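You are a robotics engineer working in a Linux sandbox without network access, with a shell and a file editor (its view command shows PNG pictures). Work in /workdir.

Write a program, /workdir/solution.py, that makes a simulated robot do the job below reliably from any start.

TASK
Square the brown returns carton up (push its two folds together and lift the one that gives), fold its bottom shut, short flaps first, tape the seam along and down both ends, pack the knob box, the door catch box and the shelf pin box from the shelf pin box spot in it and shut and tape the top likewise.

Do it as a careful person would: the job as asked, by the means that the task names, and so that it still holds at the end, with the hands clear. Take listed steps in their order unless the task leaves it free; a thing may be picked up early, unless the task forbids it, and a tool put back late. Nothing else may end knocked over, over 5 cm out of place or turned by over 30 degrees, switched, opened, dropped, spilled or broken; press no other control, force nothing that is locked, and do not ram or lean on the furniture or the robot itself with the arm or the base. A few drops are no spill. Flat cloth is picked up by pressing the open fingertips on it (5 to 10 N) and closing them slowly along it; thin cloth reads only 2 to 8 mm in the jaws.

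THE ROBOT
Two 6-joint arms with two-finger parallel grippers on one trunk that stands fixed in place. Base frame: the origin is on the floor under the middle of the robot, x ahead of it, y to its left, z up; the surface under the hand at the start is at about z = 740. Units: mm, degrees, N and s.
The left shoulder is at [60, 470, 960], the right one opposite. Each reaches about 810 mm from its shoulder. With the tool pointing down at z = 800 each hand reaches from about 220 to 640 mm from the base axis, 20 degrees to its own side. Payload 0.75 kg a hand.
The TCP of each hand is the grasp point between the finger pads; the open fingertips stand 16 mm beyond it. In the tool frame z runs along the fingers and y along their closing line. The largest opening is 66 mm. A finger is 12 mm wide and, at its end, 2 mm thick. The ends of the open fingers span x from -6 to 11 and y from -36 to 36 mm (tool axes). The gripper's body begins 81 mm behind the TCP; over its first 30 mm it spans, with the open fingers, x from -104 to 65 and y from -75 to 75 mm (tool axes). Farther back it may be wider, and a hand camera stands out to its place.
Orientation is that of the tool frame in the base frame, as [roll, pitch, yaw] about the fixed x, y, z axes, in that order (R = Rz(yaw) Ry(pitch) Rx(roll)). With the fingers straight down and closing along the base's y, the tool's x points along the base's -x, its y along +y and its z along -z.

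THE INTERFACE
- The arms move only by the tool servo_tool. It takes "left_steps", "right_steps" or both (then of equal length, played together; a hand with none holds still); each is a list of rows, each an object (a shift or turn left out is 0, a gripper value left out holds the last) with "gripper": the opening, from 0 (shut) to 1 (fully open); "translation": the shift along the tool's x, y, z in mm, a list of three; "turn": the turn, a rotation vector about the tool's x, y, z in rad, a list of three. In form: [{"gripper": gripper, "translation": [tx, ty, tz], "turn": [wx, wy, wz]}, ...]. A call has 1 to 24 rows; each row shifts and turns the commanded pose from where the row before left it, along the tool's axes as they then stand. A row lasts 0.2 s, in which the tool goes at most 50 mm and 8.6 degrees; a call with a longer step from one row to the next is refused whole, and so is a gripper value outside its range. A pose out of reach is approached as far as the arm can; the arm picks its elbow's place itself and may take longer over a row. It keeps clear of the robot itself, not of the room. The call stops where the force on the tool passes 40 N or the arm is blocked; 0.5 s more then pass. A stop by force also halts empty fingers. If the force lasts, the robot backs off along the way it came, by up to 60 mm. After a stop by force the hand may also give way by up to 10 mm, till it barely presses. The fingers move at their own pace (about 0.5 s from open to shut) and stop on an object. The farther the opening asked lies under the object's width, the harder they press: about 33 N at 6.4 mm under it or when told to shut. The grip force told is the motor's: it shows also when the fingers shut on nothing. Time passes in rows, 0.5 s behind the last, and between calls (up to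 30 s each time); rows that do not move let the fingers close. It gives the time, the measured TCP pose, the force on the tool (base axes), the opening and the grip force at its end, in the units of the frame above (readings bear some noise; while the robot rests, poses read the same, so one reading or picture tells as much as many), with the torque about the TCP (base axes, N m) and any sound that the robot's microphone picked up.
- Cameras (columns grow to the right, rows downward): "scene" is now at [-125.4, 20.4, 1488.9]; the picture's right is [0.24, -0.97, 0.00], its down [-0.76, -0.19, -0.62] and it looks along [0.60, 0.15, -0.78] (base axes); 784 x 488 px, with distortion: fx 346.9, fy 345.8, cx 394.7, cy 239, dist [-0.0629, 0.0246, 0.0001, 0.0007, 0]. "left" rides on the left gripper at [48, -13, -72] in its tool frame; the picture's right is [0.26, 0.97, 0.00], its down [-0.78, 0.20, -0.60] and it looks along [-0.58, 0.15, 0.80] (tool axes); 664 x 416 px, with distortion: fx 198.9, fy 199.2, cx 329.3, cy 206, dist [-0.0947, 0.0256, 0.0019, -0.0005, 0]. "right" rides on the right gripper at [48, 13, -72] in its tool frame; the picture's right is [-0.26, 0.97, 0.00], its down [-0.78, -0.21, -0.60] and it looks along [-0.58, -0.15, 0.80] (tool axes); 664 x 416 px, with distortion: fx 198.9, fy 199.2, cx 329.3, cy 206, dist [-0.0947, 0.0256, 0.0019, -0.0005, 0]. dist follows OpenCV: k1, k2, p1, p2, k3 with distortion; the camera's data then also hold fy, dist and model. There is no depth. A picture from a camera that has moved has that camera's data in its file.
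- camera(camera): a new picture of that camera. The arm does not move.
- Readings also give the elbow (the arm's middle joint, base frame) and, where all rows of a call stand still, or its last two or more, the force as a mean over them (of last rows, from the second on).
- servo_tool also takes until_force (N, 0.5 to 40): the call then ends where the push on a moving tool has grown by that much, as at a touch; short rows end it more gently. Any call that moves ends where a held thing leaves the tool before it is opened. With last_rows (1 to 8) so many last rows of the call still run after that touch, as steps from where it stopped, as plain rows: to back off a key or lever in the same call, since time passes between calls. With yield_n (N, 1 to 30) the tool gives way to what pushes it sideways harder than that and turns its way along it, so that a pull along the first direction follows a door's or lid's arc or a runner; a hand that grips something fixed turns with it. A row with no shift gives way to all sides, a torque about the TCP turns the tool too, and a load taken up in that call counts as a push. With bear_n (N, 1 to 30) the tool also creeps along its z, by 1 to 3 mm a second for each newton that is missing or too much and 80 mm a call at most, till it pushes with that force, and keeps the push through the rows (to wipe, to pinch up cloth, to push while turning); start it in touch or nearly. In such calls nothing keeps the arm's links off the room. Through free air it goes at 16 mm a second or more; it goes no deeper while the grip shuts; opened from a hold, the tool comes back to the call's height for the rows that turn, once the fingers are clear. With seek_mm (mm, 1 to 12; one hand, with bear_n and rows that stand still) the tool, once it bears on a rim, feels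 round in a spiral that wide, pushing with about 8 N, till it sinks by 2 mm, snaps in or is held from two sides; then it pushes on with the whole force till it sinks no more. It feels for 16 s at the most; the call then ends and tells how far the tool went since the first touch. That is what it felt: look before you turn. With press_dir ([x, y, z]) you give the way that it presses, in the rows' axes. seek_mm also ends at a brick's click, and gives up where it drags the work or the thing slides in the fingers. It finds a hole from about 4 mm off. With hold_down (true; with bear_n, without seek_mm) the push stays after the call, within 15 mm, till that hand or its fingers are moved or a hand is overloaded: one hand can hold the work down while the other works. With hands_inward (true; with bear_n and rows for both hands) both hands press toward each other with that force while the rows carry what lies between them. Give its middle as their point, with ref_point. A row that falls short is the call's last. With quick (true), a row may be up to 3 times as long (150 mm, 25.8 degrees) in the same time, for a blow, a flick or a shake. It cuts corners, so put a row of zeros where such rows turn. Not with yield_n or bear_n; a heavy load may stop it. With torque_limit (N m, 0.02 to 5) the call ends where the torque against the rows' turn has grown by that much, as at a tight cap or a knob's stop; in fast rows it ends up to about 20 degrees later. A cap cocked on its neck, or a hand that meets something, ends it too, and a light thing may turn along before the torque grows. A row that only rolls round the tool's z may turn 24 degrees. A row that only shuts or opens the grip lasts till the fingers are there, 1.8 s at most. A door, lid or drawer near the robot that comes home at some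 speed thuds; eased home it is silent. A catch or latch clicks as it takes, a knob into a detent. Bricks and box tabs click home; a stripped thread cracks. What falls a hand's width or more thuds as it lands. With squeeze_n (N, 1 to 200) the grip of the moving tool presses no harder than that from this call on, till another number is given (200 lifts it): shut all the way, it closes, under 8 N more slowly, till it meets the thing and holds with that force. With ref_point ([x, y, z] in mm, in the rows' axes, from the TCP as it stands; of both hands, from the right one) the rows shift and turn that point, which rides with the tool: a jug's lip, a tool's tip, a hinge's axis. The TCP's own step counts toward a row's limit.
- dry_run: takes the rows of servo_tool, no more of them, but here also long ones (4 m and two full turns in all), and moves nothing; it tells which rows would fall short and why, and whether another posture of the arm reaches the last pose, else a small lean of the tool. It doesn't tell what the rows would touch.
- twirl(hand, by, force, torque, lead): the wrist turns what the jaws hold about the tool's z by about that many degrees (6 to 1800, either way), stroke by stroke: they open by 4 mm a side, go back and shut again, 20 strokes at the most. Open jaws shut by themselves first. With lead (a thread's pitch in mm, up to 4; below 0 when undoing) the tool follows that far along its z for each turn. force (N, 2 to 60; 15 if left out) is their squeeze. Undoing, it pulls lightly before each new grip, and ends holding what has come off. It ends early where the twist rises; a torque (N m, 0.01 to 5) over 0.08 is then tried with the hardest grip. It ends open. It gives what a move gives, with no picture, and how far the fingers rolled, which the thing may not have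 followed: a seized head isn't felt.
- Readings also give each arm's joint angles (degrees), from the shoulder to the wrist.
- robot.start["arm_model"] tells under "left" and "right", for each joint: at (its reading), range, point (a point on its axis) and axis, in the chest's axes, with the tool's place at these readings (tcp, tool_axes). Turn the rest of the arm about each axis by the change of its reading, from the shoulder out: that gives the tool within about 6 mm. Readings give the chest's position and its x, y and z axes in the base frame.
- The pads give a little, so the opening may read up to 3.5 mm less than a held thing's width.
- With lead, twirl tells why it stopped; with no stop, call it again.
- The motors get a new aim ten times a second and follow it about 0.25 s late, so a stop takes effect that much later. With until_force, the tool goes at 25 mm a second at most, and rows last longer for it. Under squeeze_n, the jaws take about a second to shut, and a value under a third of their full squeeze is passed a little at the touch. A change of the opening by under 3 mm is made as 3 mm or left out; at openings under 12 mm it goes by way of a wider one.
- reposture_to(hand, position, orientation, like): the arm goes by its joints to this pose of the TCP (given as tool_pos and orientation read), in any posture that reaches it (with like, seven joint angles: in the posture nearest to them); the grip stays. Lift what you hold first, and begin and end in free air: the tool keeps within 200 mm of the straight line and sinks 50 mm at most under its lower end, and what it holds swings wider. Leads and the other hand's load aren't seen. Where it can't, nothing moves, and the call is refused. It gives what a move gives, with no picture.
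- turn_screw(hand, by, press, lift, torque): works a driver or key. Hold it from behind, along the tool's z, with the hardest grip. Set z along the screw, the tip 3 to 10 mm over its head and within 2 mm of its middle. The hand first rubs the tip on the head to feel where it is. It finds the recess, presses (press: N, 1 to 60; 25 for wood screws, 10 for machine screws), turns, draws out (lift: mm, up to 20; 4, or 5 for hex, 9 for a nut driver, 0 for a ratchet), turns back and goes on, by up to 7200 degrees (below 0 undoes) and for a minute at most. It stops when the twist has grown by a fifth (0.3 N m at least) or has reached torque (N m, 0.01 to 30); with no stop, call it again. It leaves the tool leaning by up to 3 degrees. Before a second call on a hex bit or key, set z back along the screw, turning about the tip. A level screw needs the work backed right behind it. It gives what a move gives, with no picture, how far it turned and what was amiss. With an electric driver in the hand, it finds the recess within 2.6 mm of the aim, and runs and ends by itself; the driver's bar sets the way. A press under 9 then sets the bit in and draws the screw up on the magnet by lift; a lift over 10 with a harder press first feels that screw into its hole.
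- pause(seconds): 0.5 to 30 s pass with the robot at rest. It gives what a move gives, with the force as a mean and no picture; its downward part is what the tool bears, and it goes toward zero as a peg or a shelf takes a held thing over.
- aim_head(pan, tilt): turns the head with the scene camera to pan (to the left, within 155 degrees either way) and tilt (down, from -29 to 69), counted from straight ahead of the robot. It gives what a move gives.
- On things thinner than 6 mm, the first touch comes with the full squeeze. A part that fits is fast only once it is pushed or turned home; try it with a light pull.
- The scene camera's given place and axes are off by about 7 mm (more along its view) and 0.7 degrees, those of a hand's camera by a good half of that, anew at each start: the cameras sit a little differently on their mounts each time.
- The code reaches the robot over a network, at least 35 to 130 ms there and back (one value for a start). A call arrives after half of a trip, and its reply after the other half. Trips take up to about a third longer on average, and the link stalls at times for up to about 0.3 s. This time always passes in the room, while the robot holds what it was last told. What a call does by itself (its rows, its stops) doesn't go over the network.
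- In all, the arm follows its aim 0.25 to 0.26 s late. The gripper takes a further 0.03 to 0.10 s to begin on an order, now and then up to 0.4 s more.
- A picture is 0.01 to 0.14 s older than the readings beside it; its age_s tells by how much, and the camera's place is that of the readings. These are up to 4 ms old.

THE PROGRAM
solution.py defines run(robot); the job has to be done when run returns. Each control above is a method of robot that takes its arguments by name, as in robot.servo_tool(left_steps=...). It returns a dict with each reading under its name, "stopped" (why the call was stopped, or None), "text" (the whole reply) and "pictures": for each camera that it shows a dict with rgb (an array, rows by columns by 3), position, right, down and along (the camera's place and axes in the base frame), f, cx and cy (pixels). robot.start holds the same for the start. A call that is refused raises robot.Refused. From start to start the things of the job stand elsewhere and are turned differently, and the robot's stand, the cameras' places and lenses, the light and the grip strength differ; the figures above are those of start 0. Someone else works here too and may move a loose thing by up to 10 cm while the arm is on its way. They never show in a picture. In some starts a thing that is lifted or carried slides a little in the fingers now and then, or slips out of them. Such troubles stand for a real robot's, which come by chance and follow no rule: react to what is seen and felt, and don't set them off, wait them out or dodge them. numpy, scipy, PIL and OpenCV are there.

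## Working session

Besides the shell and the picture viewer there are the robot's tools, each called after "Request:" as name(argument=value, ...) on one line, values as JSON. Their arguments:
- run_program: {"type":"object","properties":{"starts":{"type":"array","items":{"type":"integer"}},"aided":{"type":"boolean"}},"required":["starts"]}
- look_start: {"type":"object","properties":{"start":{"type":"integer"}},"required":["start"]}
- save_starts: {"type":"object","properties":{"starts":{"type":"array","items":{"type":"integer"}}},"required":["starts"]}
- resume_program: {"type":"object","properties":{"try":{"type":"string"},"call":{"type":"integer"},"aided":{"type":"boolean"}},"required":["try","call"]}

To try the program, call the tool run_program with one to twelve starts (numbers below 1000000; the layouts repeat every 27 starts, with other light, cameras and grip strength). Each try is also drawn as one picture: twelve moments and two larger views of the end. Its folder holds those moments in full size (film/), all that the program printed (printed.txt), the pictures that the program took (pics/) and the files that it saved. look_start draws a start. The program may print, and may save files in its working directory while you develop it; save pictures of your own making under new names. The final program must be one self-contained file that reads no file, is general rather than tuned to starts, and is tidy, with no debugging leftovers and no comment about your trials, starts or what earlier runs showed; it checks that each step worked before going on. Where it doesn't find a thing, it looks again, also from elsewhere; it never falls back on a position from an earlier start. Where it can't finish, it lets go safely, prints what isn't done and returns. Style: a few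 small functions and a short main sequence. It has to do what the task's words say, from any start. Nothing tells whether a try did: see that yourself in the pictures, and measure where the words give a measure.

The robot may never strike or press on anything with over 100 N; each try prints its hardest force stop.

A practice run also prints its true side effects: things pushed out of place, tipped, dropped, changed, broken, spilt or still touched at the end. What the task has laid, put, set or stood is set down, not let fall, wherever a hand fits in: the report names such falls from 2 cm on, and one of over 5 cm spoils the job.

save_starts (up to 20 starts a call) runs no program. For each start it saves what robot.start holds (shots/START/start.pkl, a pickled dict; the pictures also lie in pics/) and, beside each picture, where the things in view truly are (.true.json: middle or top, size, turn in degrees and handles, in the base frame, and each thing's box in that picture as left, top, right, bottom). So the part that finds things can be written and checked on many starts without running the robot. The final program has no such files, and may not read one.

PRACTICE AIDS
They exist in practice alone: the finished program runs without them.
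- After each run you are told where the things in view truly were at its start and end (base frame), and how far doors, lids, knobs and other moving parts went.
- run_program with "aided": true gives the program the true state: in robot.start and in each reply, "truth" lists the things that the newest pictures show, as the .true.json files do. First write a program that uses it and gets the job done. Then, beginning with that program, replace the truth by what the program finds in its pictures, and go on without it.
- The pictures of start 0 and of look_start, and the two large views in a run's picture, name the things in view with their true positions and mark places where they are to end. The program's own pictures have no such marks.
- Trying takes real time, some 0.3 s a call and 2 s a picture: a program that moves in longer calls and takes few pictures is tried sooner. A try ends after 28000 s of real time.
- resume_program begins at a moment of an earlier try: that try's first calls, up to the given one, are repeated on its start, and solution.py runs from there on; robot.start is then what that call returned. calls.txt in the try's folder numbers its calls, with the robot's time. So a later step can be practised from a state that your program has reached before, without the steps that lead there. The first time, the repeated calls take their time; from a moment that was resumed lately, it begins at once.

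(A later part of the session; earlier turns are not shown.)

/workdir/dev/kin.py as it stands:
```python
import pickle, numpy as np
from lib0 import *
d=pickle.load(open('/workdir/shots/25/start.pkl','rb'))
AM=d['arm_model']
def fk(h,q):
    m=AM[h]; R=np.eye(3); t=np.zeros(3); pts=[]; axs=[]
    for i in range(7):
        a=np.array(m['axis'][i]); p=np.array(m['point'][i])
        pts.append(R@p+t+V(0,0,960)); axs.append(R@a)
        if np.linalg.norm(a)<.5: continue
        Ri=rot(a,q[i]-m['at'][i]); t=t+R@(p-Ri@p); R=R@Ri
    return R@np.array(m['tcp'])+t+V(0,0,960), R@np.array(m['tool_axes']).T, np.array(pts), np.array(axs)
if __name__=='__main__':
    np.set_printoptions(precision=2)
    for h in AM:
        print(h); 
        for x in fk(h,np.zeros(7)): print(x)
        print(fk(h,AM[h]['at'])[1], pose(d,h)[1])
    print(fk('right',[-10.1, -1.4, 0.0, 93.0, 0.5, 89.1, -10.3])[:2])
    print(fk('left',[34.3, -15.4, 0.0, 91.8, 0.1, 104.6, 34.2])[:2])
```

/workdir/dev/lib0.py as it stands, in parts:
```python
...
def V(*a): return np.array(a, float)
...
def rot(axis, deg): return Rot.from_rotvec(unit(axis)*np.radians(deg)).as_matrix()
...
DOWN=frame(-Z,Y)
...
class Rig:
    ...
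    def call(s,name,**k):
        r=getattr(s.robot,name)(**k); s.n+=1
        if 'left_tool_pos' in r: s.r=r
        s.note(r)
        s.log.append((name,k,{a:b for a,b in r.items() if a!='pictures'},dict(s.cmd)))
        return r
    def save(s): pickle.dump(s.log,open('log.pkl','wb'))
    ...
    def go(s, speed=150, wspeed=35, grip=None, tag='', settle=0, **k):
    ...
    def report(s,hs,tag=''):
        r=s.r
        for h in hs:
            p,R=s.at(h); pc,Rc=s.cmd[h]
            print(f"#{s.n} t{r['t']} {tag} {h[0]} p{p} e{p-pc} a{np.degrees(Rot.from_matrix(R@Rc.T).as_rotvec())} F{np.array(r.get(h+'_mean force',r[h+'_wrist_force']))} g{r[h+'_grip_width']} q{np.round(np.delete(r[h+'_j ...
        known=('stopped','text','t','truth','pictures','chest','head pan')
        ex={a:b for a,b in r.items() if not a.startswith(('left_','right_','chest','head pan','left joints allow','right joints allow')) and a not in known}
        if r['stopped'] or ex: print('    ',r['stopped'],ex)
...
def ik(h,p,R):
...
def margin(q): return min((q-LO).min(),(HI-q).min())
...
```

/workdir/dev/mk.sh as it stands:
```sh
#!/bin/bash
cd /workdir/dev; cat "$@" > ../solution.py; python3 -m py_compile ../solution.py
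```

View /workdir/pics/m.png

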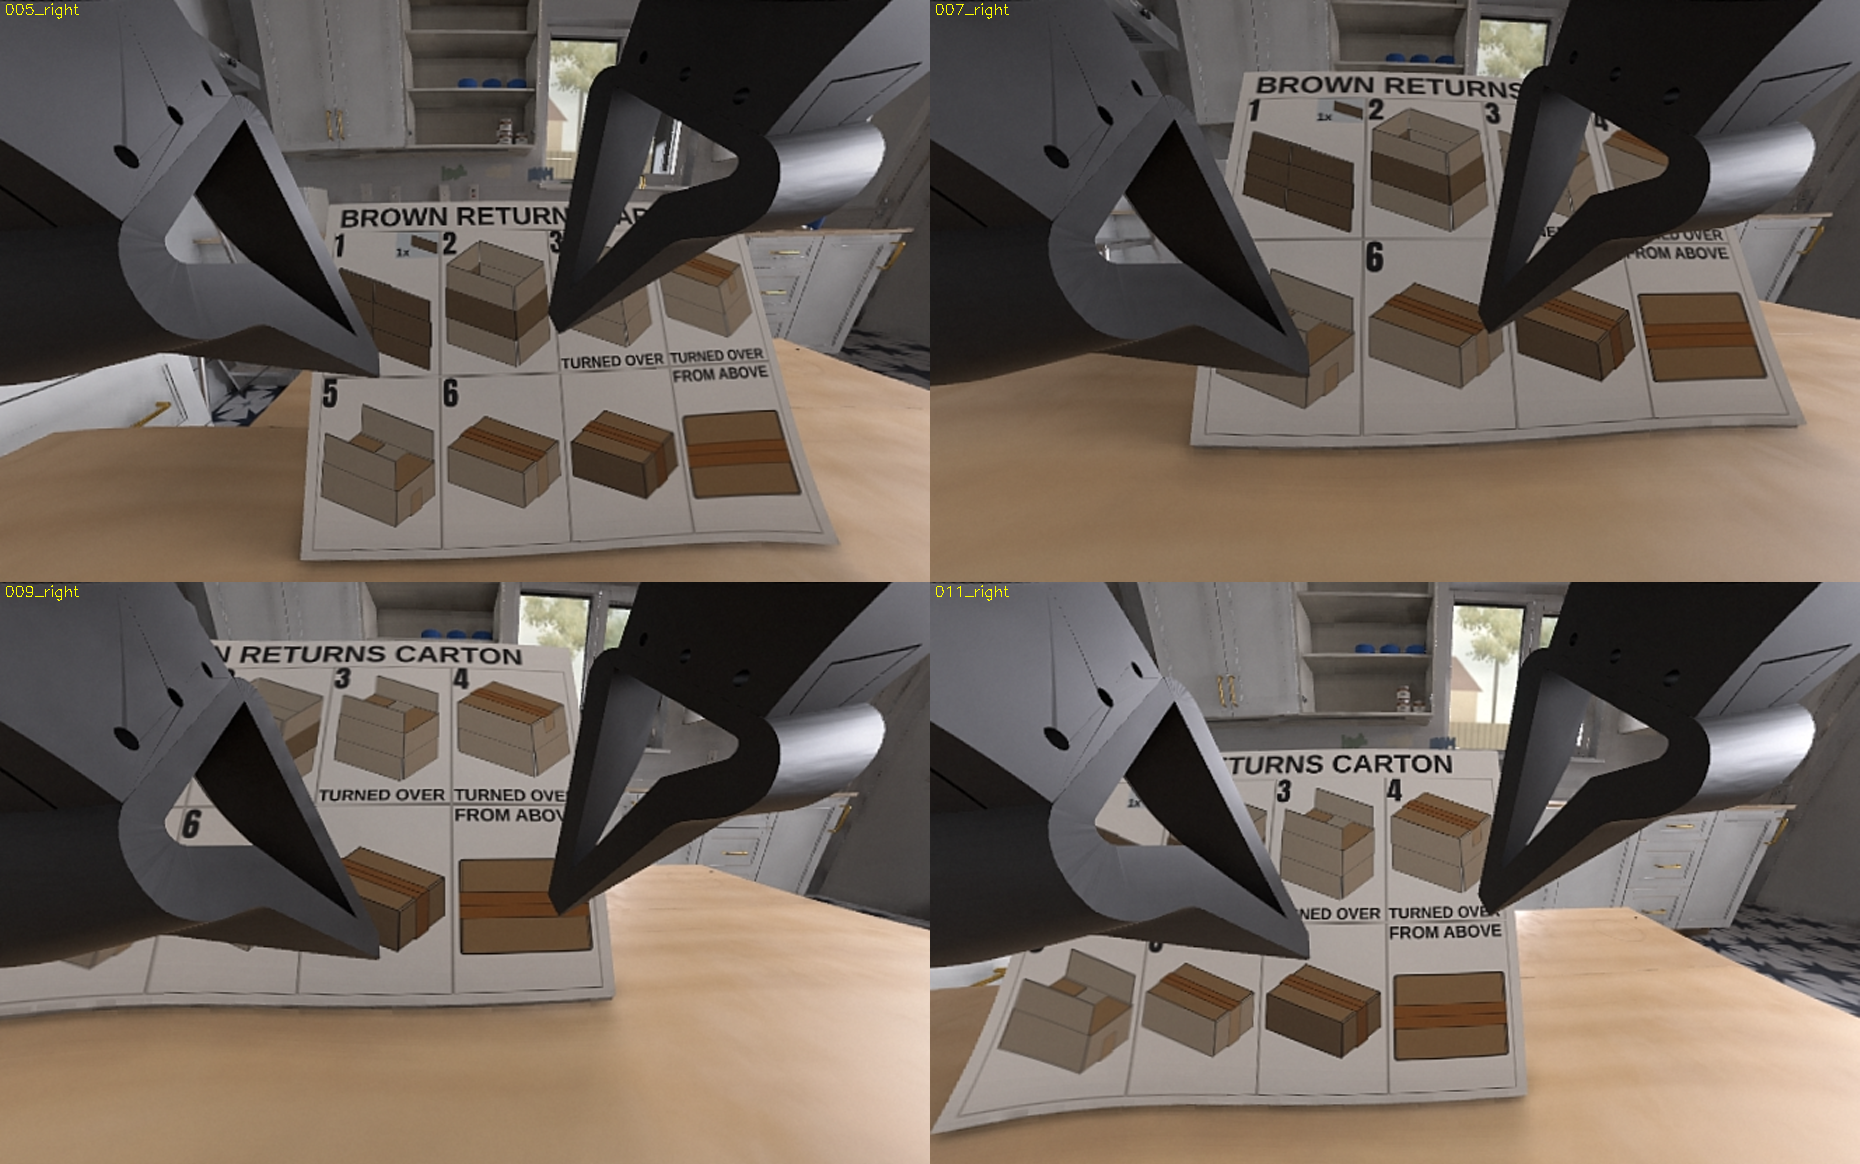

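View /workdir/pics/m2.png

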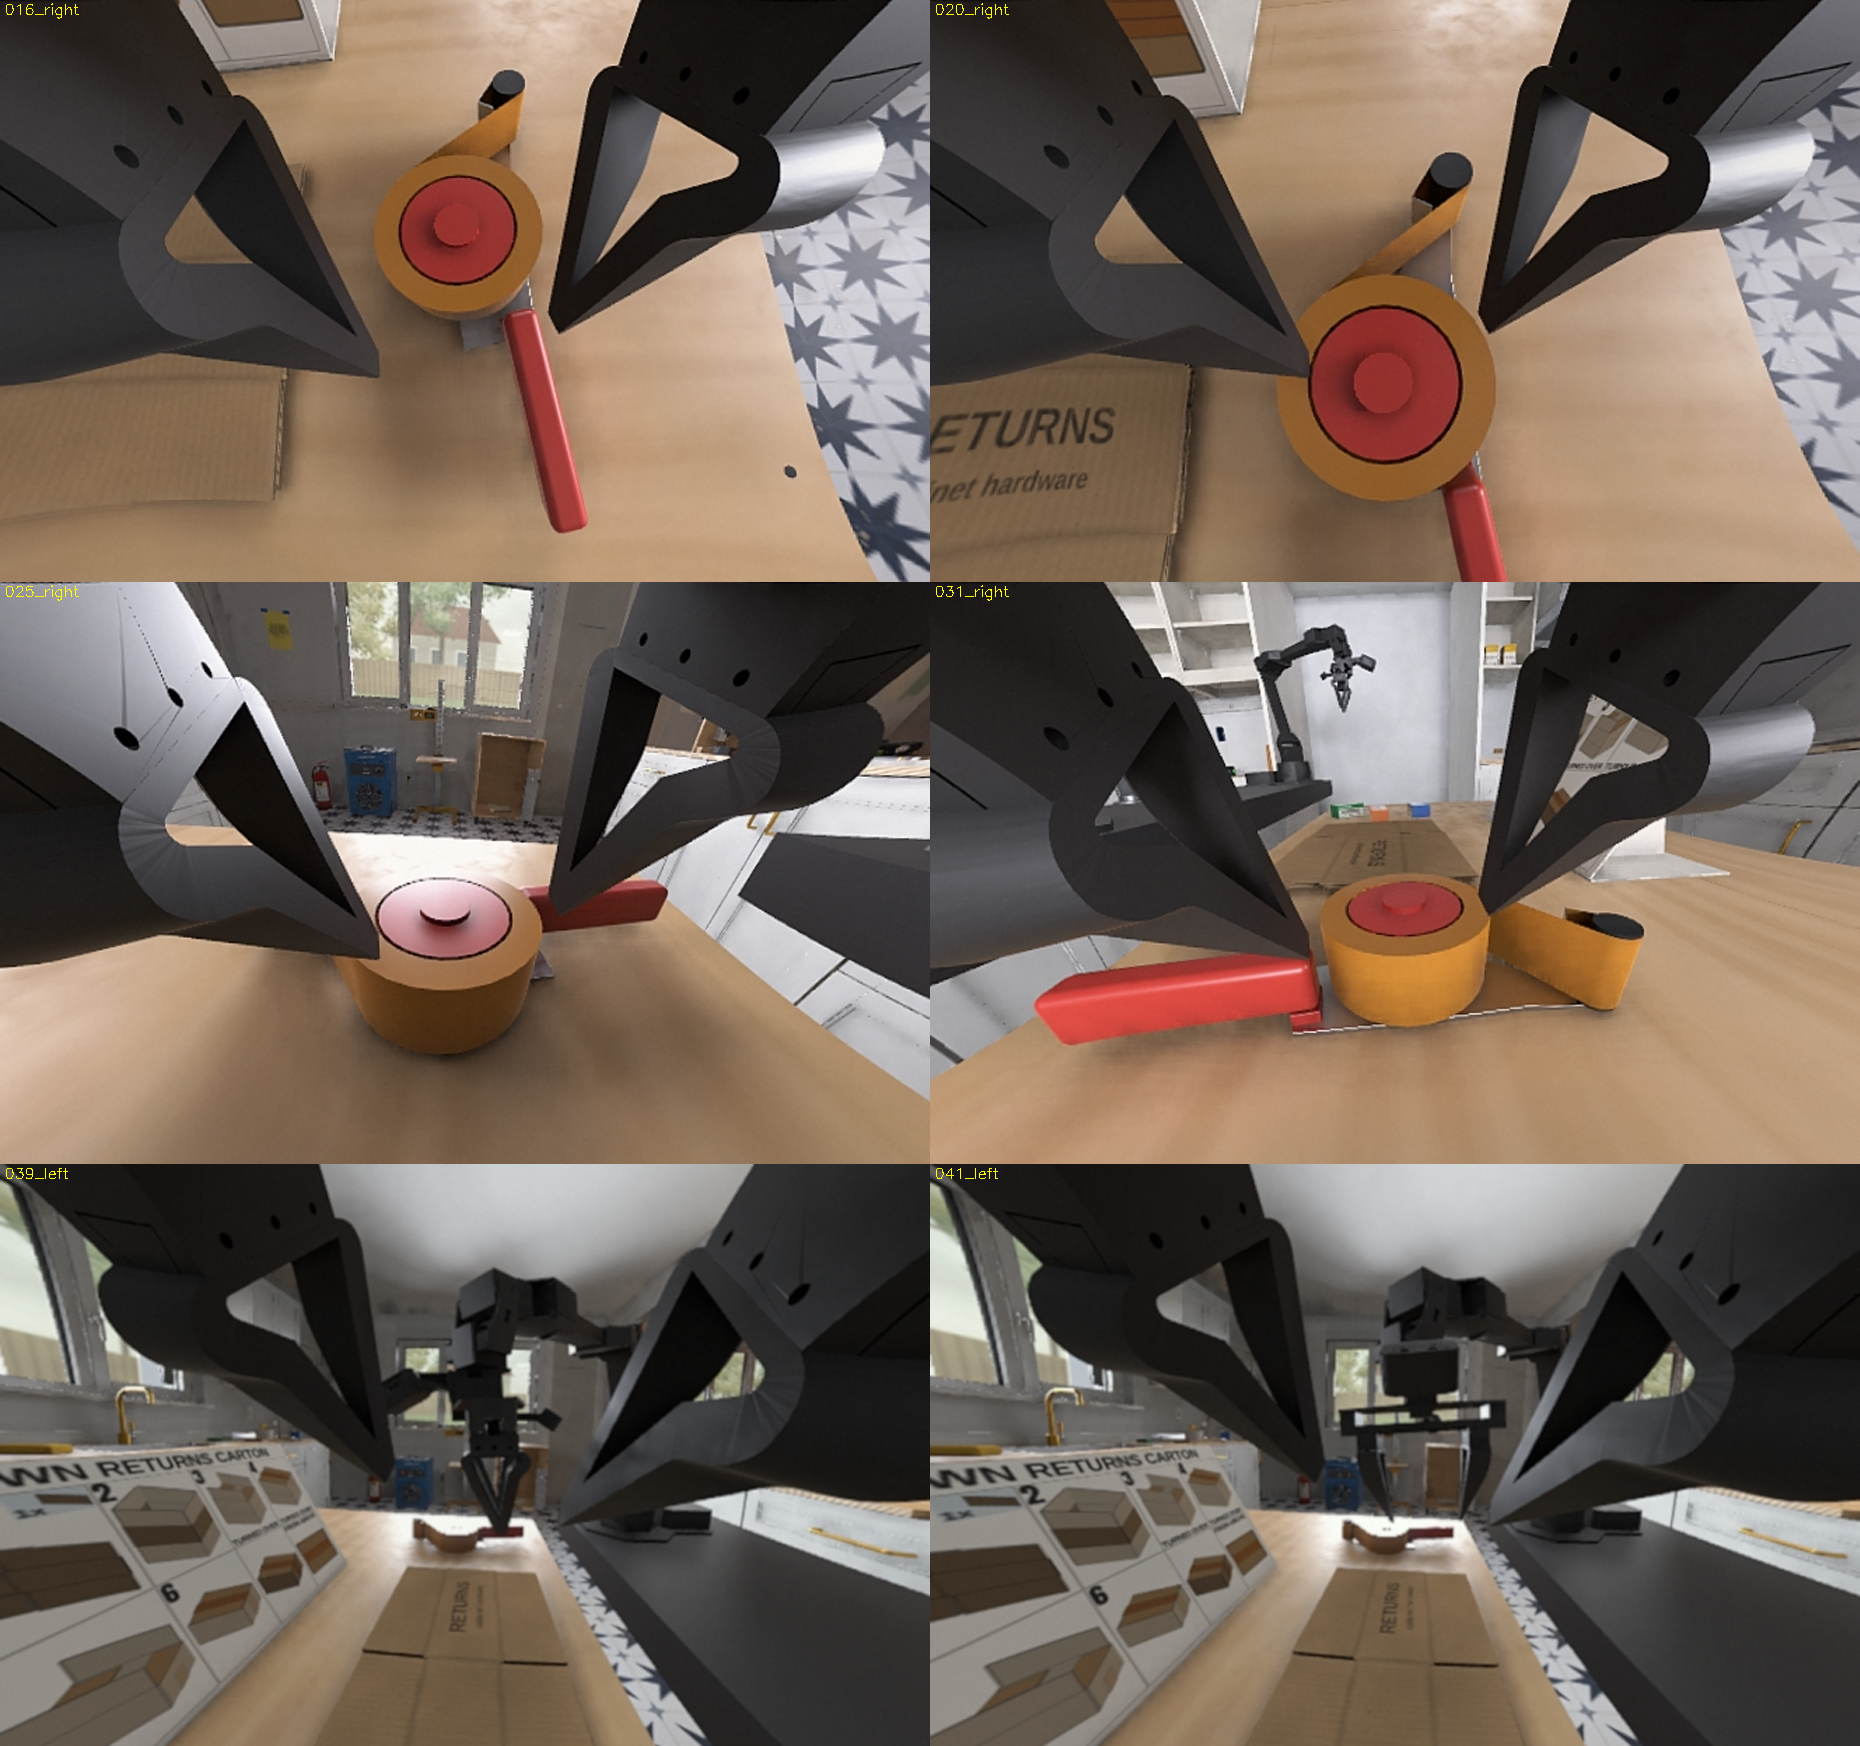

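```bash
cd /workdir/dev; ls ../runs/004_start25; cat > e2.py <<'EOF'
def run(robot):
    g=Rig(robot)
    rng=np.random.default_rng(0)
    g.call('aim_head',pan=-8,tilt=45)
    for h,p in (('left',V(350,250,1000)),('right',V(350,-350,1000))):
        r=g.call('reposture_to',hand=h,position=p.tolist(),orientation=[180,0,180]); g.cmd[h]=(p,DOWN); g.report([h],'rep')
    for i in range(60):
        T={}
        for h,s in (('left',1),('right',-1)):
            while True:
                if i%3==2:
                    p=g.cmd[h][0]+rng.normal(size=3)*6; R=Rot.from_rotvec(rng.normal(size=3)*.02).as_matrix()@g.cmd[h][1]
                else:
                    p=V(rng.uniform(330,520),s*rng.uniform(130,450),rng.uniform(900,1050))
                    R=rot(X,rng.uniform(-30,30))@rot(Y,rng.uniform(-30,15))@rot(Z,rng.uniform(-50,50))@DOWN
                q=ik(h,p,R)
                if q and margin(q[0])>12: break
            T[h]=(p,R)
        g.go(**T,speed=200,wspeed=40)
        if i%6==0:
            g.call('pause',seconds=2)
    g.save()
EOF
./mk.sh lib0.py e2.py
```

```text
calls.txt
film
film.png
log.pkl
pics
printed.txt
solution.py
```

Request:
run_program(starts=[25,3])

```text
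start 25: the program ran to its end; ended at 130 s after 73 calls; force stops 0; side effects: none; picture: runs/005_start25/film.png
truly, at the start (base frame, mm): knob box middle [308.0, 162.0, 759.0], turned 34.0 degrees; brown returns carton inside top [365.0, -105.0, 828.0], turned -90.0 degrees; door catch box middle [406.0, 102.0, 755.0], turned 98.0 degrees; shelf pin box middle [520.0, 120.0, 757.0], turned -81.0 degrees; brown returns carton back wall middle [410.0, -275.0, 752.0], turned to 178.0 degrees (shut 90.0, open 0.0); brown returns carton back bottom flap middle [316.0, -275.0, 752.0], turned to 0.0 degrees (shut 90.0, open 0.0); brown returns carton back top flap middle [504.0, -275.0, 752.0], turned to 0.0 degrees (shut 90.0, open 0.0); brown returns carton left wall middle [410.0, -70.0, 749.0], turned to 2.0 degrees (shut 90.0, open 0.0); brown returns carton front bottom flap middle [316.0, -105.0, 742.0], turned to 0.0 degrees (shut 90.0, open 0.0); brown returns carton front top flap middle [504.0, -105.0, 742.0], turned to 0.0 degrees (shut 90.0, open 0.0); brown returns carton left bottom flap middle [320.0, -70.0, 749.0], turned to 0.0 degrees (shut 90.0, open 0.0); brown returns carton left top flap middle [500.0, -70.0, 749.0], turned to 0.0 degrees (shut 90.0, open 0.0); red tape gun middle [420.0, -550.0, 769.0], turned 10.0 degrees; carton leaflet middle [780.0, -190.0, 873.0], turned -90.0 degrees
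truly, at the end (base frame, mm): knob box middle [308.0, 162.0, 759.0], turned 34.0 degrees; brown returns carton inside top [365.0, -105.0, 828.0], turned -90.0 degrees; door catch box middle [406.0, 102.0, 755.0], turned 98.0 degrees; shelf pin box middle [520.0, 120.0, 757.0], turned -81.0 degrees; brown returns carton back wall middle [410.0, -275.0, 752.0], turned to 178.0 degrees (shut 90.0, open 0.0); brown returns carton back bottom flap middle [316.0, -275.0, 752.0], turned to 0.0 degrees (shut 90.0, open 0.0); brown returns carton back top flap middle [504.0, -275.0, 752.0], turned to 0.0 degrees (shut 90.0, open 0.0); brown returns carton front bottom flap middle [316.0, -105.0, 742.0], turned to 0.0 degrees (shut 90.0, open 0.0); brown returns carton left wall middle [410.0, -70.0, 749.0], turned to 2.0 degrees (shut 90.0, open 0.0); brown returns carton left bottom flap middle [320.0, -70.0, 749.0], turned to 0.0 degrees (shut 90.0, open 0.0); brown returns carton front top flap middle [504.0, -105.0, 742.0], turned to 0.0 degrees (shut 90.0, open 0.0); brown returns carton left top flap middle [500.0, -70.0, 749.0], turned to 0.0 degrees (shut 90.0, open 0.0); red tape gun middle [420.0, -550.0, 769.0], turned 10.0 degrees; carton leaflet middle [780.0, -190.0, 873.0], turned -90.0 degrees
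truly, parts that move: brown returns carton back wall turns from 90 (shut) to 0 (open) degrees: 178 at the start, 178 to 178 on the way, 178 at the end; brown returns carton back bottom flap turns from 90 (shut) to 0 (open) degrees: 0 at the start, 0 to 0 on the way, 0 at the end; brown returns carton back top flap turns from 90 (shut) to 0 (open) degrees: 0 at the start, 0 to 0 on the way, 0 at the end; brown returns carton left wall turns from 90 (shut) to 0 (open) degrees: 2 at the start, 2 to 2 on the way, 2 at the end; brown returns carton front bottom flap turns from 90 (shut) to 0 (open) degrees: 0 at the start, 0 to 0 on the way, 0 at the end; brown returns carton front top flap turns from 90 (shut) to 0 (open) degrees: 0 at the start, 0 to 0 on the way, 0 at the end; brown returns carton left bottom flap turns from 90 (shut) to 0 (open) degrees: 0 at the start, 0 to 0 on the way, 0 at the end; brown returns carton left top flap turns from 90 (shut) to 0 (open) degrees: 0 at the start, 0 to 0 on the way, 0 at the end
6.3 -4.4 -2.3] g66.1 q[37  4 99 -4 83 65]
#63 t112.5  l p[351.4 356.6 895.1] e[ 0.9 -1.2 -7.6] a[-0.1  1.3  0.2] F[ 8.2 -3.5 -4. ] g66.1 q[ 12  -7 134  24  41 -14]
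#63 t112.5  r p[ 346.  -267.6  986.7] e[ 1.5  1.6 -8.4] a[-0.7  1.   0.1] F[5.8 4.  1.2] g66.1 q[38  4 99 -5 84 66]
#64 t114.0  l p[331.7 193.8 931.9] e[-3.1  4.7 -4.4] a[-0.   0.6 -0.2] F[-5.1  6.  -1.7] g66.1 q[ 52  14  98 -13  76  52]
#64 t114.0  r p[ 371.6 -371.4  918.2] e[-0.7  0.7  0.6] a[ 0.1 -0.1 -0.5] F[0.7 0.3 3.9] g66.1 q[ 24   8 110 -11  75  35]
#65 t115.9  l p[ 494.9  324.2 1011.5] e[-1.7  1.7 -6.9] a[0.5 0.9 0.3] F[-9.6  2.7 -2.6] g66.1 q[13  7 93 16 61 -2]
#65 t115.9  r p[ 421.2 -281.2 1017.2] e[-2.7 -0.  -6.2] a[-0.2  0.4 -0.5] F[-9.1 -7.8 -4. ] g66.1 q[ 33  22  70 -12 106  -5]
#66 t116.7  l p[ 501.5  324.3 1008.6] e[-2.5  2.2 -6.6] a[0.3 1.4 0.5] F[-8.8  2.7 -1.3] g66.1 q[12  9 92 16 61 -3]
#66 t116.7  r p[ 420.1 -290.5 1007.9] e[ -0.2   4.5 -16.1] a[-1.   1.7 -0.2] F[10.2  7.7  2.6] g66.1 q[ 33  22  72 -14 105  -7]
#67 t118.6  l p[ 386.7  266.3 1041.1] e[ 0.8  1.9 -3.2] a[0.3 0.7 0.6] F[-8.7  5.4 -5. ] g66.1 q[ 28  12  79   8 100 -18]
#67 t118.6  r p[ 341.3 -140.3  993.9] e[-1.3 -1.4 -6. ] a[-0.8  0.7 -0.1] F[-5.9 -9.2 -2.1] g66.1 q[ 55  24  72 -13  97  25]
#69 t123.5  l p[395.2 209.4 994.6] e[  2.2   0.8 -14.2] a[1.3 2.2 0.1] F[ 7.8 -7.8  0.8] g66.1 q[ 45   4 100 -17  61  10]
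#69 t123.5  r p[ 468.9 -400.6 1017.5] e[ -1.2   4.7 -16.1] a[-0.8  1.9  0.2] F[9.8 1.5 2. ] g66.1 q[ 12  -2 103  -5  58  41]
#70 t124.3  l p[388.8 216.7 997.2] e[  2.2  -0.3 -13.4] a[1.4 1.5 0.3] F[ 7.7 -7.1  1.6] g66.1 q[ 45   2 103 -18  61  11]
#70 t124.3  r p[ 462.  -407.4 1021.4] e[ -1.1   3.9 -20. ] a[-0.5  2.1 -0.4] F[ 3.1  1.6 -3. ] g66.1 q[ 11  -3 103  -4  60  41]
#71 t126.4  l p[ 424.1  196.3 1033. ] e[-0.7  2.7 -6.4] a[ 0.6  0.3 -0.5] F[-9.   5.5 -4.6] g66.1 q[32 10 84 13 73 39]
#71 t126.4  r p[ 491.1 -281.3 1018.2] e[-2.  -2.  -6.3] a[-0.3  0.2 -0.9] F[-14.   -4.9  -4.8] g66.1 q[ 21  33  51   6 108   2]
#72 t128.6  l p[ 503.   429.6 1011.5] e[-0.3 -2.  -8.8] a[ 0.1  1.4 -0.2] F[5.  0.5 3.2] g66.1 q[ -5   3 101  28  56   0]
#72 t128.6  r p[ 381.2 -254.5  912.2] e[ -0.3  -1.3 -13.9] a[-1.1  1.5  0.1] F[ 9.6  3.1 -2.2] g66.1 q[ 25  13 104  19  67  52]
#73 t129.6  l p[ 505.8  430.7 1009.2] e[ 0.7  0.8 -8.9] a[-0.3  1.4  0.3] F[5.9 1.3 1.9] g66.1 q[ -4   3 102  27  54   0]
#73 t129.6  r p[ 370.5 -250.7  916.6] e[  1.2  -0.7 -14.4] a[-1.2  1.3 -0.1] F[ 8.9  3.5 -2.7] g66.1 q[ 26  12 105  20  68  53]

start 3: the program ran to its end; ended at 130 s after 73 calls; force stops 0; side effects: none; picture: runs/005_start3/film.png
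truly, at the start (base frame, mm): knob box middle [317.0, 114.0, 759.0], turned 155.0 degrees; brown returns carton inside top [372.0, -111.0, 828.0], turned -108.0 degrees; door catch box middle [428.0, 171.0, 755.0], turned 90.0 degrees; shelf pin box middle [537.0, 96.0, 757.0], turned -47.0 degrees; brown returns carton back wall middle [361.0, -286.0, 752.0], turned to 178.0 degrees (shut 90.0, open 0.0); brown returns carton back bottom flap middle [271.0, -257.0, 752.0], turned to 0.0 degrees (shut 90.0, open 0.0); brown returns carton left wall middle [425.0, -92.0, 749.0], turned to 2.0 degrees (shut 90.0, open 0.0); brown returns carton front bottom flap middle [325.0, -96.0, 742.0], turned to 0.0 degrees (shut 90.0, open 0.0); brown returns carton left bottom flap middle [340.0, -64.0, 749.0], turned to 0.0 degrees (shut 90.0, open 0.0); brown returns carton back top flap middle [450.0, -316.0, 752.0], turned to 0.0 degrees (shut 90.0, open 0.0); brown returns carton front top flap middle [503.0, -155.0, 742.0], turned to 0.0 degrees (shut 90.0, open 0.0); brown returns carton left top flap middle [510.0, -120.0, 749.0], turned to 0.0 degrees (shut 90.0, open 0.0); red tape gun middle [455.0, -532.0, 769.0], turned -7.0 degrees; carton leaflet middle [781.0, -248.0, 873.0], turned -101.0 degrees
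truly, at the end (base frame, mm): knob box middle [317.0, 114.0, 759.0], turned 155.0 degrees; brown returns carton inside top [372.0, -111.0, 828.0], turned -108.0 degrees; door catch box middle [428.0, 171.0, 755.0], turned 90.0 degrees; shelf pin box middle [537.0, 96.0, 757.0], turned -47.0 degrees; brown returns carton back wall middle [361.0, -286.0, 752.0], turned to 178.0 degrees (shut 90.0, open 0.0); brown returns carton back bottom flap middle [271.0, -257.0, 752.0], turned to 0.0 degrees (shut 90.0, open 0.0); brown returns carton back top flap middle [450.0, -316.0, 752.0], turned to 0.0 degrees (shut 90.0, open 0.0); brown returns carton left wall middle [425.0, -92.0, 749.0], turned to 2.0 degrees (shut 90.0, open 0.0); brown returns carton front bottom flap middle [325.0, -96.0, 742.0], turned to 0.0 degrees (shut 90.0, open 0.0); brown returns carton front top flap middle [503.0, -155.0, 742.0], turned to 0.0 degrees (shut 90.0, open 0.0); brown returns carton left bottom flap middle [340.0, -64.0, 749.0], turned to 0.0 degrees (shut 90.0, open 0.0); brown returns carton left top flap middle [510.0, -120.0, 749.0], turned to 0.0 degrees (shut 90.0, open 0.0); red tape gun middle [455.0, -532.0, 769.0], turned -7.0 degrees; carton leaflet middle [781.0, -248.0, 873.0], turned -101.0 degrees
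truly, parts that move: brown returns carton back wall turns from 90 (shut) to 0 (open) degrees: 178 at the start, 178 to 178 on the way, 178 at the end; brown returns carton back bottom flap turns from 90 (shut) to 0 (open) degrees: 0 at the start, 0 to 0 on the way, 0 at the end; brown returns carton left wall turns from 90 (shut) to 0 (open) degrees: 2 at the start, 2 to 2 on the way, 2 at the end; brown returns carton front bottom flap turns from 90 (shut) to 0 (open) degrees: 0 at the start, 0 to 0 on the way, 0 at the end; brown returns carton left bottom flap turns from 90 (shut) to 0 (open) degrees: 0 at the start, 0 to 0 on the way, 0 at the end; brown returns carton back top flap turns from 90 (shut) to 0 (open) degrees: 0 at the start, 0 to 0 on the way, 0 at the end; brown returns carton front top flap turns from 90 (shut) to 0 (open) degrees: 0 at the start, 0 to 0 on the way, 0 at the end; brown returns carton left top flap turns from 90 (shut) to 0 (open) degrees: 0 at the start, 0 to 0 on the way, 0 at the end
.5 -3.4] g66.0 q[38  4 99 -5 83 65]
#63 t113.0  l p[352.1 357.4 895. ] e[ 1.6 -0.4 -7.7] a[0.  1.4 0.2] F[ 8.3 -3.9 -2.3] g66.0 q[ 12  -6 134  23  41 -14]
#63 t113.0  r p[ 345.3 -268.2  984.3] e[  0.8   1.  -10.8] a[-1.   1.  -0.4] F[7.7 5.2 1.2] g66.0 q[38  5 99 -5 84 67]
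#64 t114.6  l p[331.7 195.  932.4] e[-3.1  5.9 -3.9] a[0.1 0.6 0.1] F[-6.8  8.1 -1.7] g66.0 q[ 52  14  98 -14  76  52]
#64 t114.6  r p[ 373.1 -369.9  920.4] e[0.8 2.2 2.8] a[ 0.   0.1 -0.3] F[1.6 0.8 3.9] g66.0 q[ 24   8 109 -11  76  34]
#65 t116.3  l p[ 492.6  322.9 1010. ] e[-4.   0.4 -8.4] a[ 0.9  0.9 -0.1] F[-9.3  2.1 -3. ] g66.0 q[13  7 94 15 61 -2]
#65 t116.3  r p[ 422.6 -284.2 1017.5] e[-1.3 -3.  -5.9] a[-0.5  0.5 -0.7] F[-10.2  -8.1  -4.5] g66.0 q[ 33  22  70 -12 106  -6]
#66 t117.1  l p[ 498.   322.7 1007.1] e[-6.   0.6 -8.1] a[0.4 1.4 0.2] F[-10.1   2.1  -2.9] g66.0 q[13  8 93 16 61 -3]
#66 t117.1  r p[ 423.  -293.3 1011.7] e[  2.7   1.7 -12.3] a[-1.   1.5 -0.5] F[8.7 6.2 3.3] g66.0 q[ 32  22  72 -14 106  -8]
#67 t118.8  l p[ 387.7  265.9 1040. ] e[ 1.8  1.5 -4.3] a[0.1 0.7 0.8] F[-9.8  5.1 -5.4] g66.0 q[ 28  12  79   8 100 -18]
#67 t118.8  r p[ 342.3 -141.5  994.3] e[-0.3 -2.6 -5.6] a[-1.   1.  -0.3] F[-7.2 -9.2 -2.6] g66.0 q[ 55  24  71 -13  98  25]
#69 t123.7  l p[395.7 209.3 995.3] e[  2.7   0.7 -13.5] a[1.3 2.1 0.3] F[ 7.7 -7.2  2.1] g66.0 q[ 45   4 100 -17  62  10]
#69 t123.7  r p[ 470.3 -405.3 1018.5] e[  0.2   0.  -15.1] a[-0.6  1.9  0.2] F[9.5 1.8 2.4] g66.0 q[ 11  -2 103  -4  58  40]
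#70 t124.5  l p[388.5 216.2 996.1] e[  1.9  -0.8 -14.5] a[ 1.4  1.9 -0. ] F[ 7.5 -7.4  2.8] g66.0 q[ 45   2 102 -17  61  10]
#70 t124.5  r p[ 463.2 -410.9 1023.9] e[  0.1   0.4 -17.5] a[-0.8  1.9  0.1] F[ 3.1  0.6 -3.8] g66.0 q[ 10  -3 103  -4  60  40]
#71 t126.6  l p[ 423.2  195.8 1033.9] e[-1.6  2.2 -5.5] a[ 0.7  0.7 -0.4] F[-8.9  5.4 -5.2] g66.0 q[32 10 84 13 74 39]
#71 t126.6  r p[ 493.2 -280.9 1017. ] e[ 0.1 -1.6 -7.5] a[-0.6  0.4 -0.7] F[-13.5  -5.8  -6.1] g66.0 q[ 21  34  49   6 109   1]
#72 t128.9  l p[ 501.1  429.2 1012.1] e[-2.2 -2.4 -8.2] a[-0.   1.2 -0.2] F[-0.5  0.6  2.1] g66.0 q[ -5   3 102  28  56   0]
#72 t128.9  r p[ 381.8 -254.8  913.8] e[  0.3  -1.6 -12.3] a[-1.   1.4  0. ] F[ 9.7  3.8 -0.4] g66.0 q[ 25  13 104  19  67  53]
#73 t129.6  l p[ 504.2  431.1 1010.1] e[-0.9  1.2 -8. ] a[-0.4  1.   0.4] F[6.  1.4 2.8] g66.0 q[ -4   3 102  27  54   0]
#73 t129.6  r p[ 371.6 -252.3  918.5] e[  2.3  -2.3 -12.5] a[-0.8  1.  -0.5] F[ 8.9  3.5 -1.2] g66.0 q[ 25  11 106  20  68  53]
```

```bash
cd /workdir/dev; python3 -c "import matplotlib; print(matplotlib.__version__)"; python3 -c "import mujoco"; python3 -c "import torch"; python3 -c "import sklearn"; which gcc g++; cat > an1.py <<'EOF'
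from kin import *
np.set_printoptions(precision=2)
for run in ('005_start25','005_start3'):
  L=pickle.load(open(f'../runs/{run}/log.pkl','rb'))
  for h in ('left','right'):
    prev=None; D=[]
    for name,k,r,cmd in L[3:]:
        qc=ik(h,*cmd[h])[0]; q7=np.array(r[h+'_joint angles']); qm=np.delete(q7,2)
        p,R,pts,axs=fk(h,q7); F=np.array(r[h+'_wrist_force']); T=np.array(r[h+'_ft_torque'])
        tau=np.delete([a@(np.cross((p-o)/1000,F)+T) for o,a in zip(pts,axs)],2)
        # lever arms for gravity
        g=np.array([np.delete([a@np.cross((c-o)/1000,-Z)*(i<=lim) for i,(o,a) in enumerate(zip(pts,axs))],2) for c,lim in ((pts[3],1),(pts[5],3),(pts[6],6))])
        if name=='servo_tool' and prev is not None: D.append((qc-prev,qm-qc,tau,*g))
        if name=='pause' and h=='right' and run[-1]=='5': print('creep',qm-last)
        prev=qc; last=qm
    D=np.array(D)
    for j in range(6):
        m=abs(D[:,0,j])>3
        A=np.column_stack([np.sign(D[m,0,j]),np.ones(m.sum())]+[D[m,i,j] for i in ((3,5) if j==1 else (5,))])
        c=np.linalg.lstsq(A,D[m,1,j],rcond=1e-3)[0]; c2=np.linalg.lstsq(A,D[m,2,j],rcond=1e-3)[0]
        print(run,h,j,'err',c,'res %.2f'%np.std(A@c-D[m,1,j]),'tau',c2,'res %.2f'%np.std(A@c2-D[m,2,j]))
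EOF
python3 an1.py
```

```text
005_start25 left 0 err [-0.25 -0.1   0.  ] res 0.17 tau [0.07 0.11 0.  ] res 0.57
005_start25 left 1 err [-0.95  1.59  5.65 -3.2 ] res 0.49 tau [ 0.36  0.3   2.96 -0.21] res 0.48
005_start25 left 2 err [-0.67  1.06 -2.58] res 0.39 tau [-2.83 -0.29  2.4 ] res 1.03
005_start25 left 3 err [-0.22  0.1   9.66] res 0.26 tau [-0.   -0.04  1.08] res 0.25
005_start25 left 4 err [-0.39  0.06  3.08] res 0.34 tau [ 1.51  0.05 28.16] res 1.43
005_start25 left 5 err [-0.41 -0.11  0.  ] res 0.35 tau [-0.01  0.    0.  ] res 0.03
creep [-0.2  0.2 -0.3  0.5  0.2  0. ]
creep [ 0.   0.4 -0.6 -0.1  0.6 -0.1]
creep [-0.2 -0.2  0.3 -0.1 -0.2 -0.2]
creep [ 0.   0.  -0.1  0.   0.1 -0.1]
creep [ 0.1 -0.2  0.3 -0.2  0.2  0.2]
creep [ 0.   0.2 -0.4 -0.1  0.2  0. ]
creep [ 0.   0.  -0.1 -0.1  0.   0. ]
creep [ 0.2  0.1 -0.3 -0.1  0.   0. ]
creep [-0.1 -0.4  0.3  0.   0.1  0. ]
creep [ 0.   0.1 -0.3  0.  -0.1  0. ]
005_start25 right 0 err [-0.21  0.14  0.  ] res 0.20 tau [-0.16 -0.02  0.  ] res 0.48
005_start25 right 1 err [-1.1   1.07  2.38 -0.8 ] res 0.24 tau [-0.35 -5.74 -4.85 16.91] res 0.57
005_start25 right 2 err [-0.42  1.34 -2.57] res 0.50 tau [ -2.02   5.54 -17.05] res 1.43
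005_start25 right 3 err [-0.17 -0.15  6.39] res 0.24 tau [-0.01 -0.03  2.4 ] res 0.15
005_start25 right 4 err [-0.3  -0.19  5.34] res 0.34 tau [  0.7    0.59 -19.46] res 1.12
005_start25 right 5 err [-0.21  0.21  0.  ] res 0.37 tau [-0.01  0.01  0.  ] res 0.03
005_start3 left 0 err [-0.24 -0.12  0.  ] res 0.15 tau [-0.02  0.1   0.  ] res 0.68
005_start3 left 1 err [-0.95  3.21 11.93 -8.76] res 0.55 tau [ 0.43  1.27  6.15 -3.29] res 0.56
005_start3 left 2 err [-0.58 -0.21  1.53] res 0.41 tau [-2.98 -0.67  4.22] res 1.22
005_start3 left 3 err [-0.19  0.14  8.01] res 0.22 tau [-0.   -0.06  1.33] res 0.27
005_start3 left 4 err [-0.3   0.1   1.27] res 0.33 tau [ 1.59  0.08 30.16] res 1.52
005_start3 left 5 err [-0.29 -0.13  0.  ] res 0.27 tau [-0.  0.  0.] res 0.03
005_start3 right 0 err [-0.18  0.16  0.  ] res 0.19 tau [-0.26  0.04  0.  ] res 0.54
005_start3 right 1 err [-0.91  0.63  1.29  0.48] res 0.24 tau [ -0.07  -7.37 -10.13  22.62] res 0.60
005_start3 right 2 err [-0.51 -0.29  3.1 ] res 0.51 tau [ -2.35   4.48 -12.71] res 1.60
005_start3 right 3 err [-0.17 -0.17  5.88] res 0.25 tau [ 0.03 -0.02  4.17] res 0.19
005_start3 right 4 err [-0.33 -0.13  0.51] res 0.32 tau [  0.67   0.69 -19.47] res 1.26
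005_start3 right 5 err [-0.23  0.24  0.  ] res 0.35 tau [-0.01  0.02  0.  ] res 0.03Traceback (most recent call last):
  File "<string>", line 1, in <module>
    import matplotlib; print(matplotlib.__version__)
    ^^^^^^^^^^^^^^^^^
ModuleNotFoundError: No module named 'matplotlib'
Traceback (most recent call last):
  File "<string>", line 1, in <module>
    import torch
ModuleNotFoundError: No module named 'torch'
Traceback (most recent call last):
  File "<string>", line 1, in <module>
    import sklearn
ModuleNotFoundError: No module named 'sklearn'
which: no gcc in (/usr/local/sbin:/usr/local/bin:/usr/sbin:/usr/bin:/sbin:/bin)
which: no g++ in (/usr/local/sbin:/usr/local/bin:/usr/sbin:/usr/bin:/sbin:/bin)
```

```bash
cd /workdir/dev; python3 -c "import mujoco; print(mujoco.__version__)"; cat >> lib0.py <<'EOF'
def chain(h,q):
    sg=-1 if h=='left' else 1
    p=V(60,-470*sg,960); R=np.eye(3); P=[]; A=[]
    for a,ax,l in zip(q,(sg*Z,Y,Y,sg*Z,Y,sg*Z),(V(0,0,0),V(59.5,0,300),V(0,0,200),V(0,0,100),V(0,0,104.7),V(0,0,95))):
        P.append(p); A.append(R@ax); R=R@rot(ax,a); p=p+R@l
    return p,R,np.array(P),np.array(A)
def levers(h,q):
    p,R,P,A=chain(h,q)
    return np.array([[A[j]@np.cross((c-P[j])/1000,-Z)*(j<=lim) for j in range(6)] for c,lim in ((P[2],1),(P[4],2),(P[5],5),(P[5]-R[:,0]*100,5))])
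EOF
cat > an1.py <<'EOF'
from lib0 import *
from scipy.optimize import least_squares
np.set_printoptions(precision=2)
S=[]
for run in ('005_start25','005_start3'):
  L=pickle.load(open(f'../runs/{run}/log.pkl','rb'))
  for h in ('left','right'):
    p,R=L[2][3][h]; seq=[]
    for name,k,r,cmd in L[3:]:
        if name!='servo_tool': continue
        Q=[]
        for row in k[h+'_steps']:
            p=p+R@row['translation']; R=R@Rot.from_rotvec(row['turn']).as_matrix(); Q.append(ik(h,p,R)[0])
        seq.append((np.array(Q),np.delete(r[h+'_joint angles'],2),levers(h,Q[-1])))
    S.append((run,h,seq))
def model(x,seq,j):
    d=x[0]; q=seq[0][0][0,j]; out=[]
    for Q,qm,G in seq:
        for v in Q[:,j]: q=min(max(q,v-d),v+d)
        out.append(q+x[1]+G[:,j]@x[2:6]-qm[j])
    return np.array(out)
for j in range(6):
    s=least_squares(lambda x:np.r_[np.concatenate([model(x,q,j) for _,_,q in S]),.02*x[2:],x[1]*3],[.5,0,0,0,0,0],loss='soft_l1',f_scale=.2)
    print(j,s.x,[('%.2f'%np.mean(model(s.x,q,j)),'%.2f'%np.std(model(s.x,q,j))) for _,_,q in S])
    if j in (1,2,4):
        seq=S[1][2]
        print(np.array([[Q[-1,j]-Q[0,j],Q[-1,j]-Q[-2 if len(Q)>1 else 0,j],qm[j]-Q[-1,j]] for Q,qm,G in seq[:22]]).T)
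EOF
python3 an1.py
```

```text
3.10.0Traceback (most recent call last):
  File "/workdir/dev/an1.py", line 13, in <module>
    p=p+R@row['translation']; R=R@Rot.from_rotvec(row['turn']).as_matrix(); Q.append(ik(h,p,R)[0])
                                                                                     ~~~~~~~~~^^^
IndexError: list index out of range
```

```bash
cd /workdir/dev; sed -i "s/p,R=L\[2\]\[3\]\[h\]; seq=\[\]/p,R=(V(350,250,1000) if h=='left' else V(350,-350,1000)),DOWN; seq=[]/" an1.py; python3 an1.py
```

```text
0 [0.17 0.02 0.   0.   0.   0.  ] [('0.10', '0.17'), ('-0.12', '0.19'), ('0.11', '0.17'), ('-0.12', '0.21')]
1 [1.09 0.   0.45 0.75 1.04 0.74] [('-0.04', '0.23'), ('0.07', '0.24'), ('-0.11', '0.26'), ('0.11', '0.26')]
[[ 16.22   8.18   0.   -13.08  -0.15   0.    16.04  11.47   0.   -33.1   27.96   0.   -28.01  29.43   0.     8.17 -27.82   0.     0.67  14.05   0.    12.61]
 [  2.39   1.3    0.    -0.99   0.27   0.     1.68   3.76   0.    -0.27   5.18   0.    -6.87   4.51   0.     3.44  -4.06   0.     0.71   1.95   0.     1.4 ]
 [  0.05   0.18   1.26   2.4    1.74  -0.17  -0.03   0.16   0.31   1.79  -0.03   0.24   1.95  -0.24  -0.1    0.1    2.07   2.13  -0.07   0.     1.67   0.04]]
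2 [ 0.55  0.    0.    2.55  0.9  -1.87] [('0.08', '0.32'), ('-0.15', '0.37'), ('0.16', '0.40'), ('-0.20', '0.37')]
[[-13.35   1.79   0.    12.28  -2.61   0.   -33.64   3.52   0.    19.5  -23.58   0.    27.65 -33.88   0.    -5.46  49.8    0.    -4.4  -12.47   0.   -21.48]
 [ -1.75   0.57   0.     1.8   -0.84   0.    -3.32  -2.13   0.    -2.04  -5.16   0.     5.85  -4.89   0.    -3.79   8.33   0.    -1.26  -2.09   0.    -2.48]
 [  0.89  -0.23  -0.3   -0.15   0.93   1.32   1.29   1.19   0.94   0.98   1.2    0.79  -0.04   1.65   1.37   1.18  -0.58  -0.39   0.84   0.85  -0.14   0.83]]
3 [ 0.2  -0.03  0.    0.    5.96 -0.08] [('-0.09', '0.25'), ('0.11', '0.20'), ('-0.14', '0.18'), ('0.14', '0.22')]
4 [ 0.32 -0.04 -0.    0.    1.93  0.8 ] [('-0.10', '0.26'), ('0.13', '0.27'), ('-0.14', '0.30'), ('0.13', '0.26')]
[[  3.12  -1.72   0.   -35.83   4.37   0.    34.99   6.68   0.   -16.48  17.97   0.   -18.6   29.72   0.    -4.43 -52.3    0.    20.93   1.12   0.    23.34]
 [  0.    -0.28   0.    -4.87   1.3    0.     2.57   3.25   0.     3.04   3.73   0.    -4.59   4.25   0.     3.75 -10.29   0.     3.73   0.24   0.     2.38]
 [ -0.28   0.33   0.33   0.62  -0.33  -0.54  -0.69  -0.49  -0.39  -0.35  -0.55  -0.26   0.69  -0.84  -0.58  -0.68   0.94  -0.04  -0.66  -0.31  -0.02  -0.31]]
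5 [0.26 0.04 0.   0.   0.   1.05] [('0.14', '0.30'), ('-0.21', '0.34'), ('0.20', '0.23'), ('-0.19', '0.31')]
```

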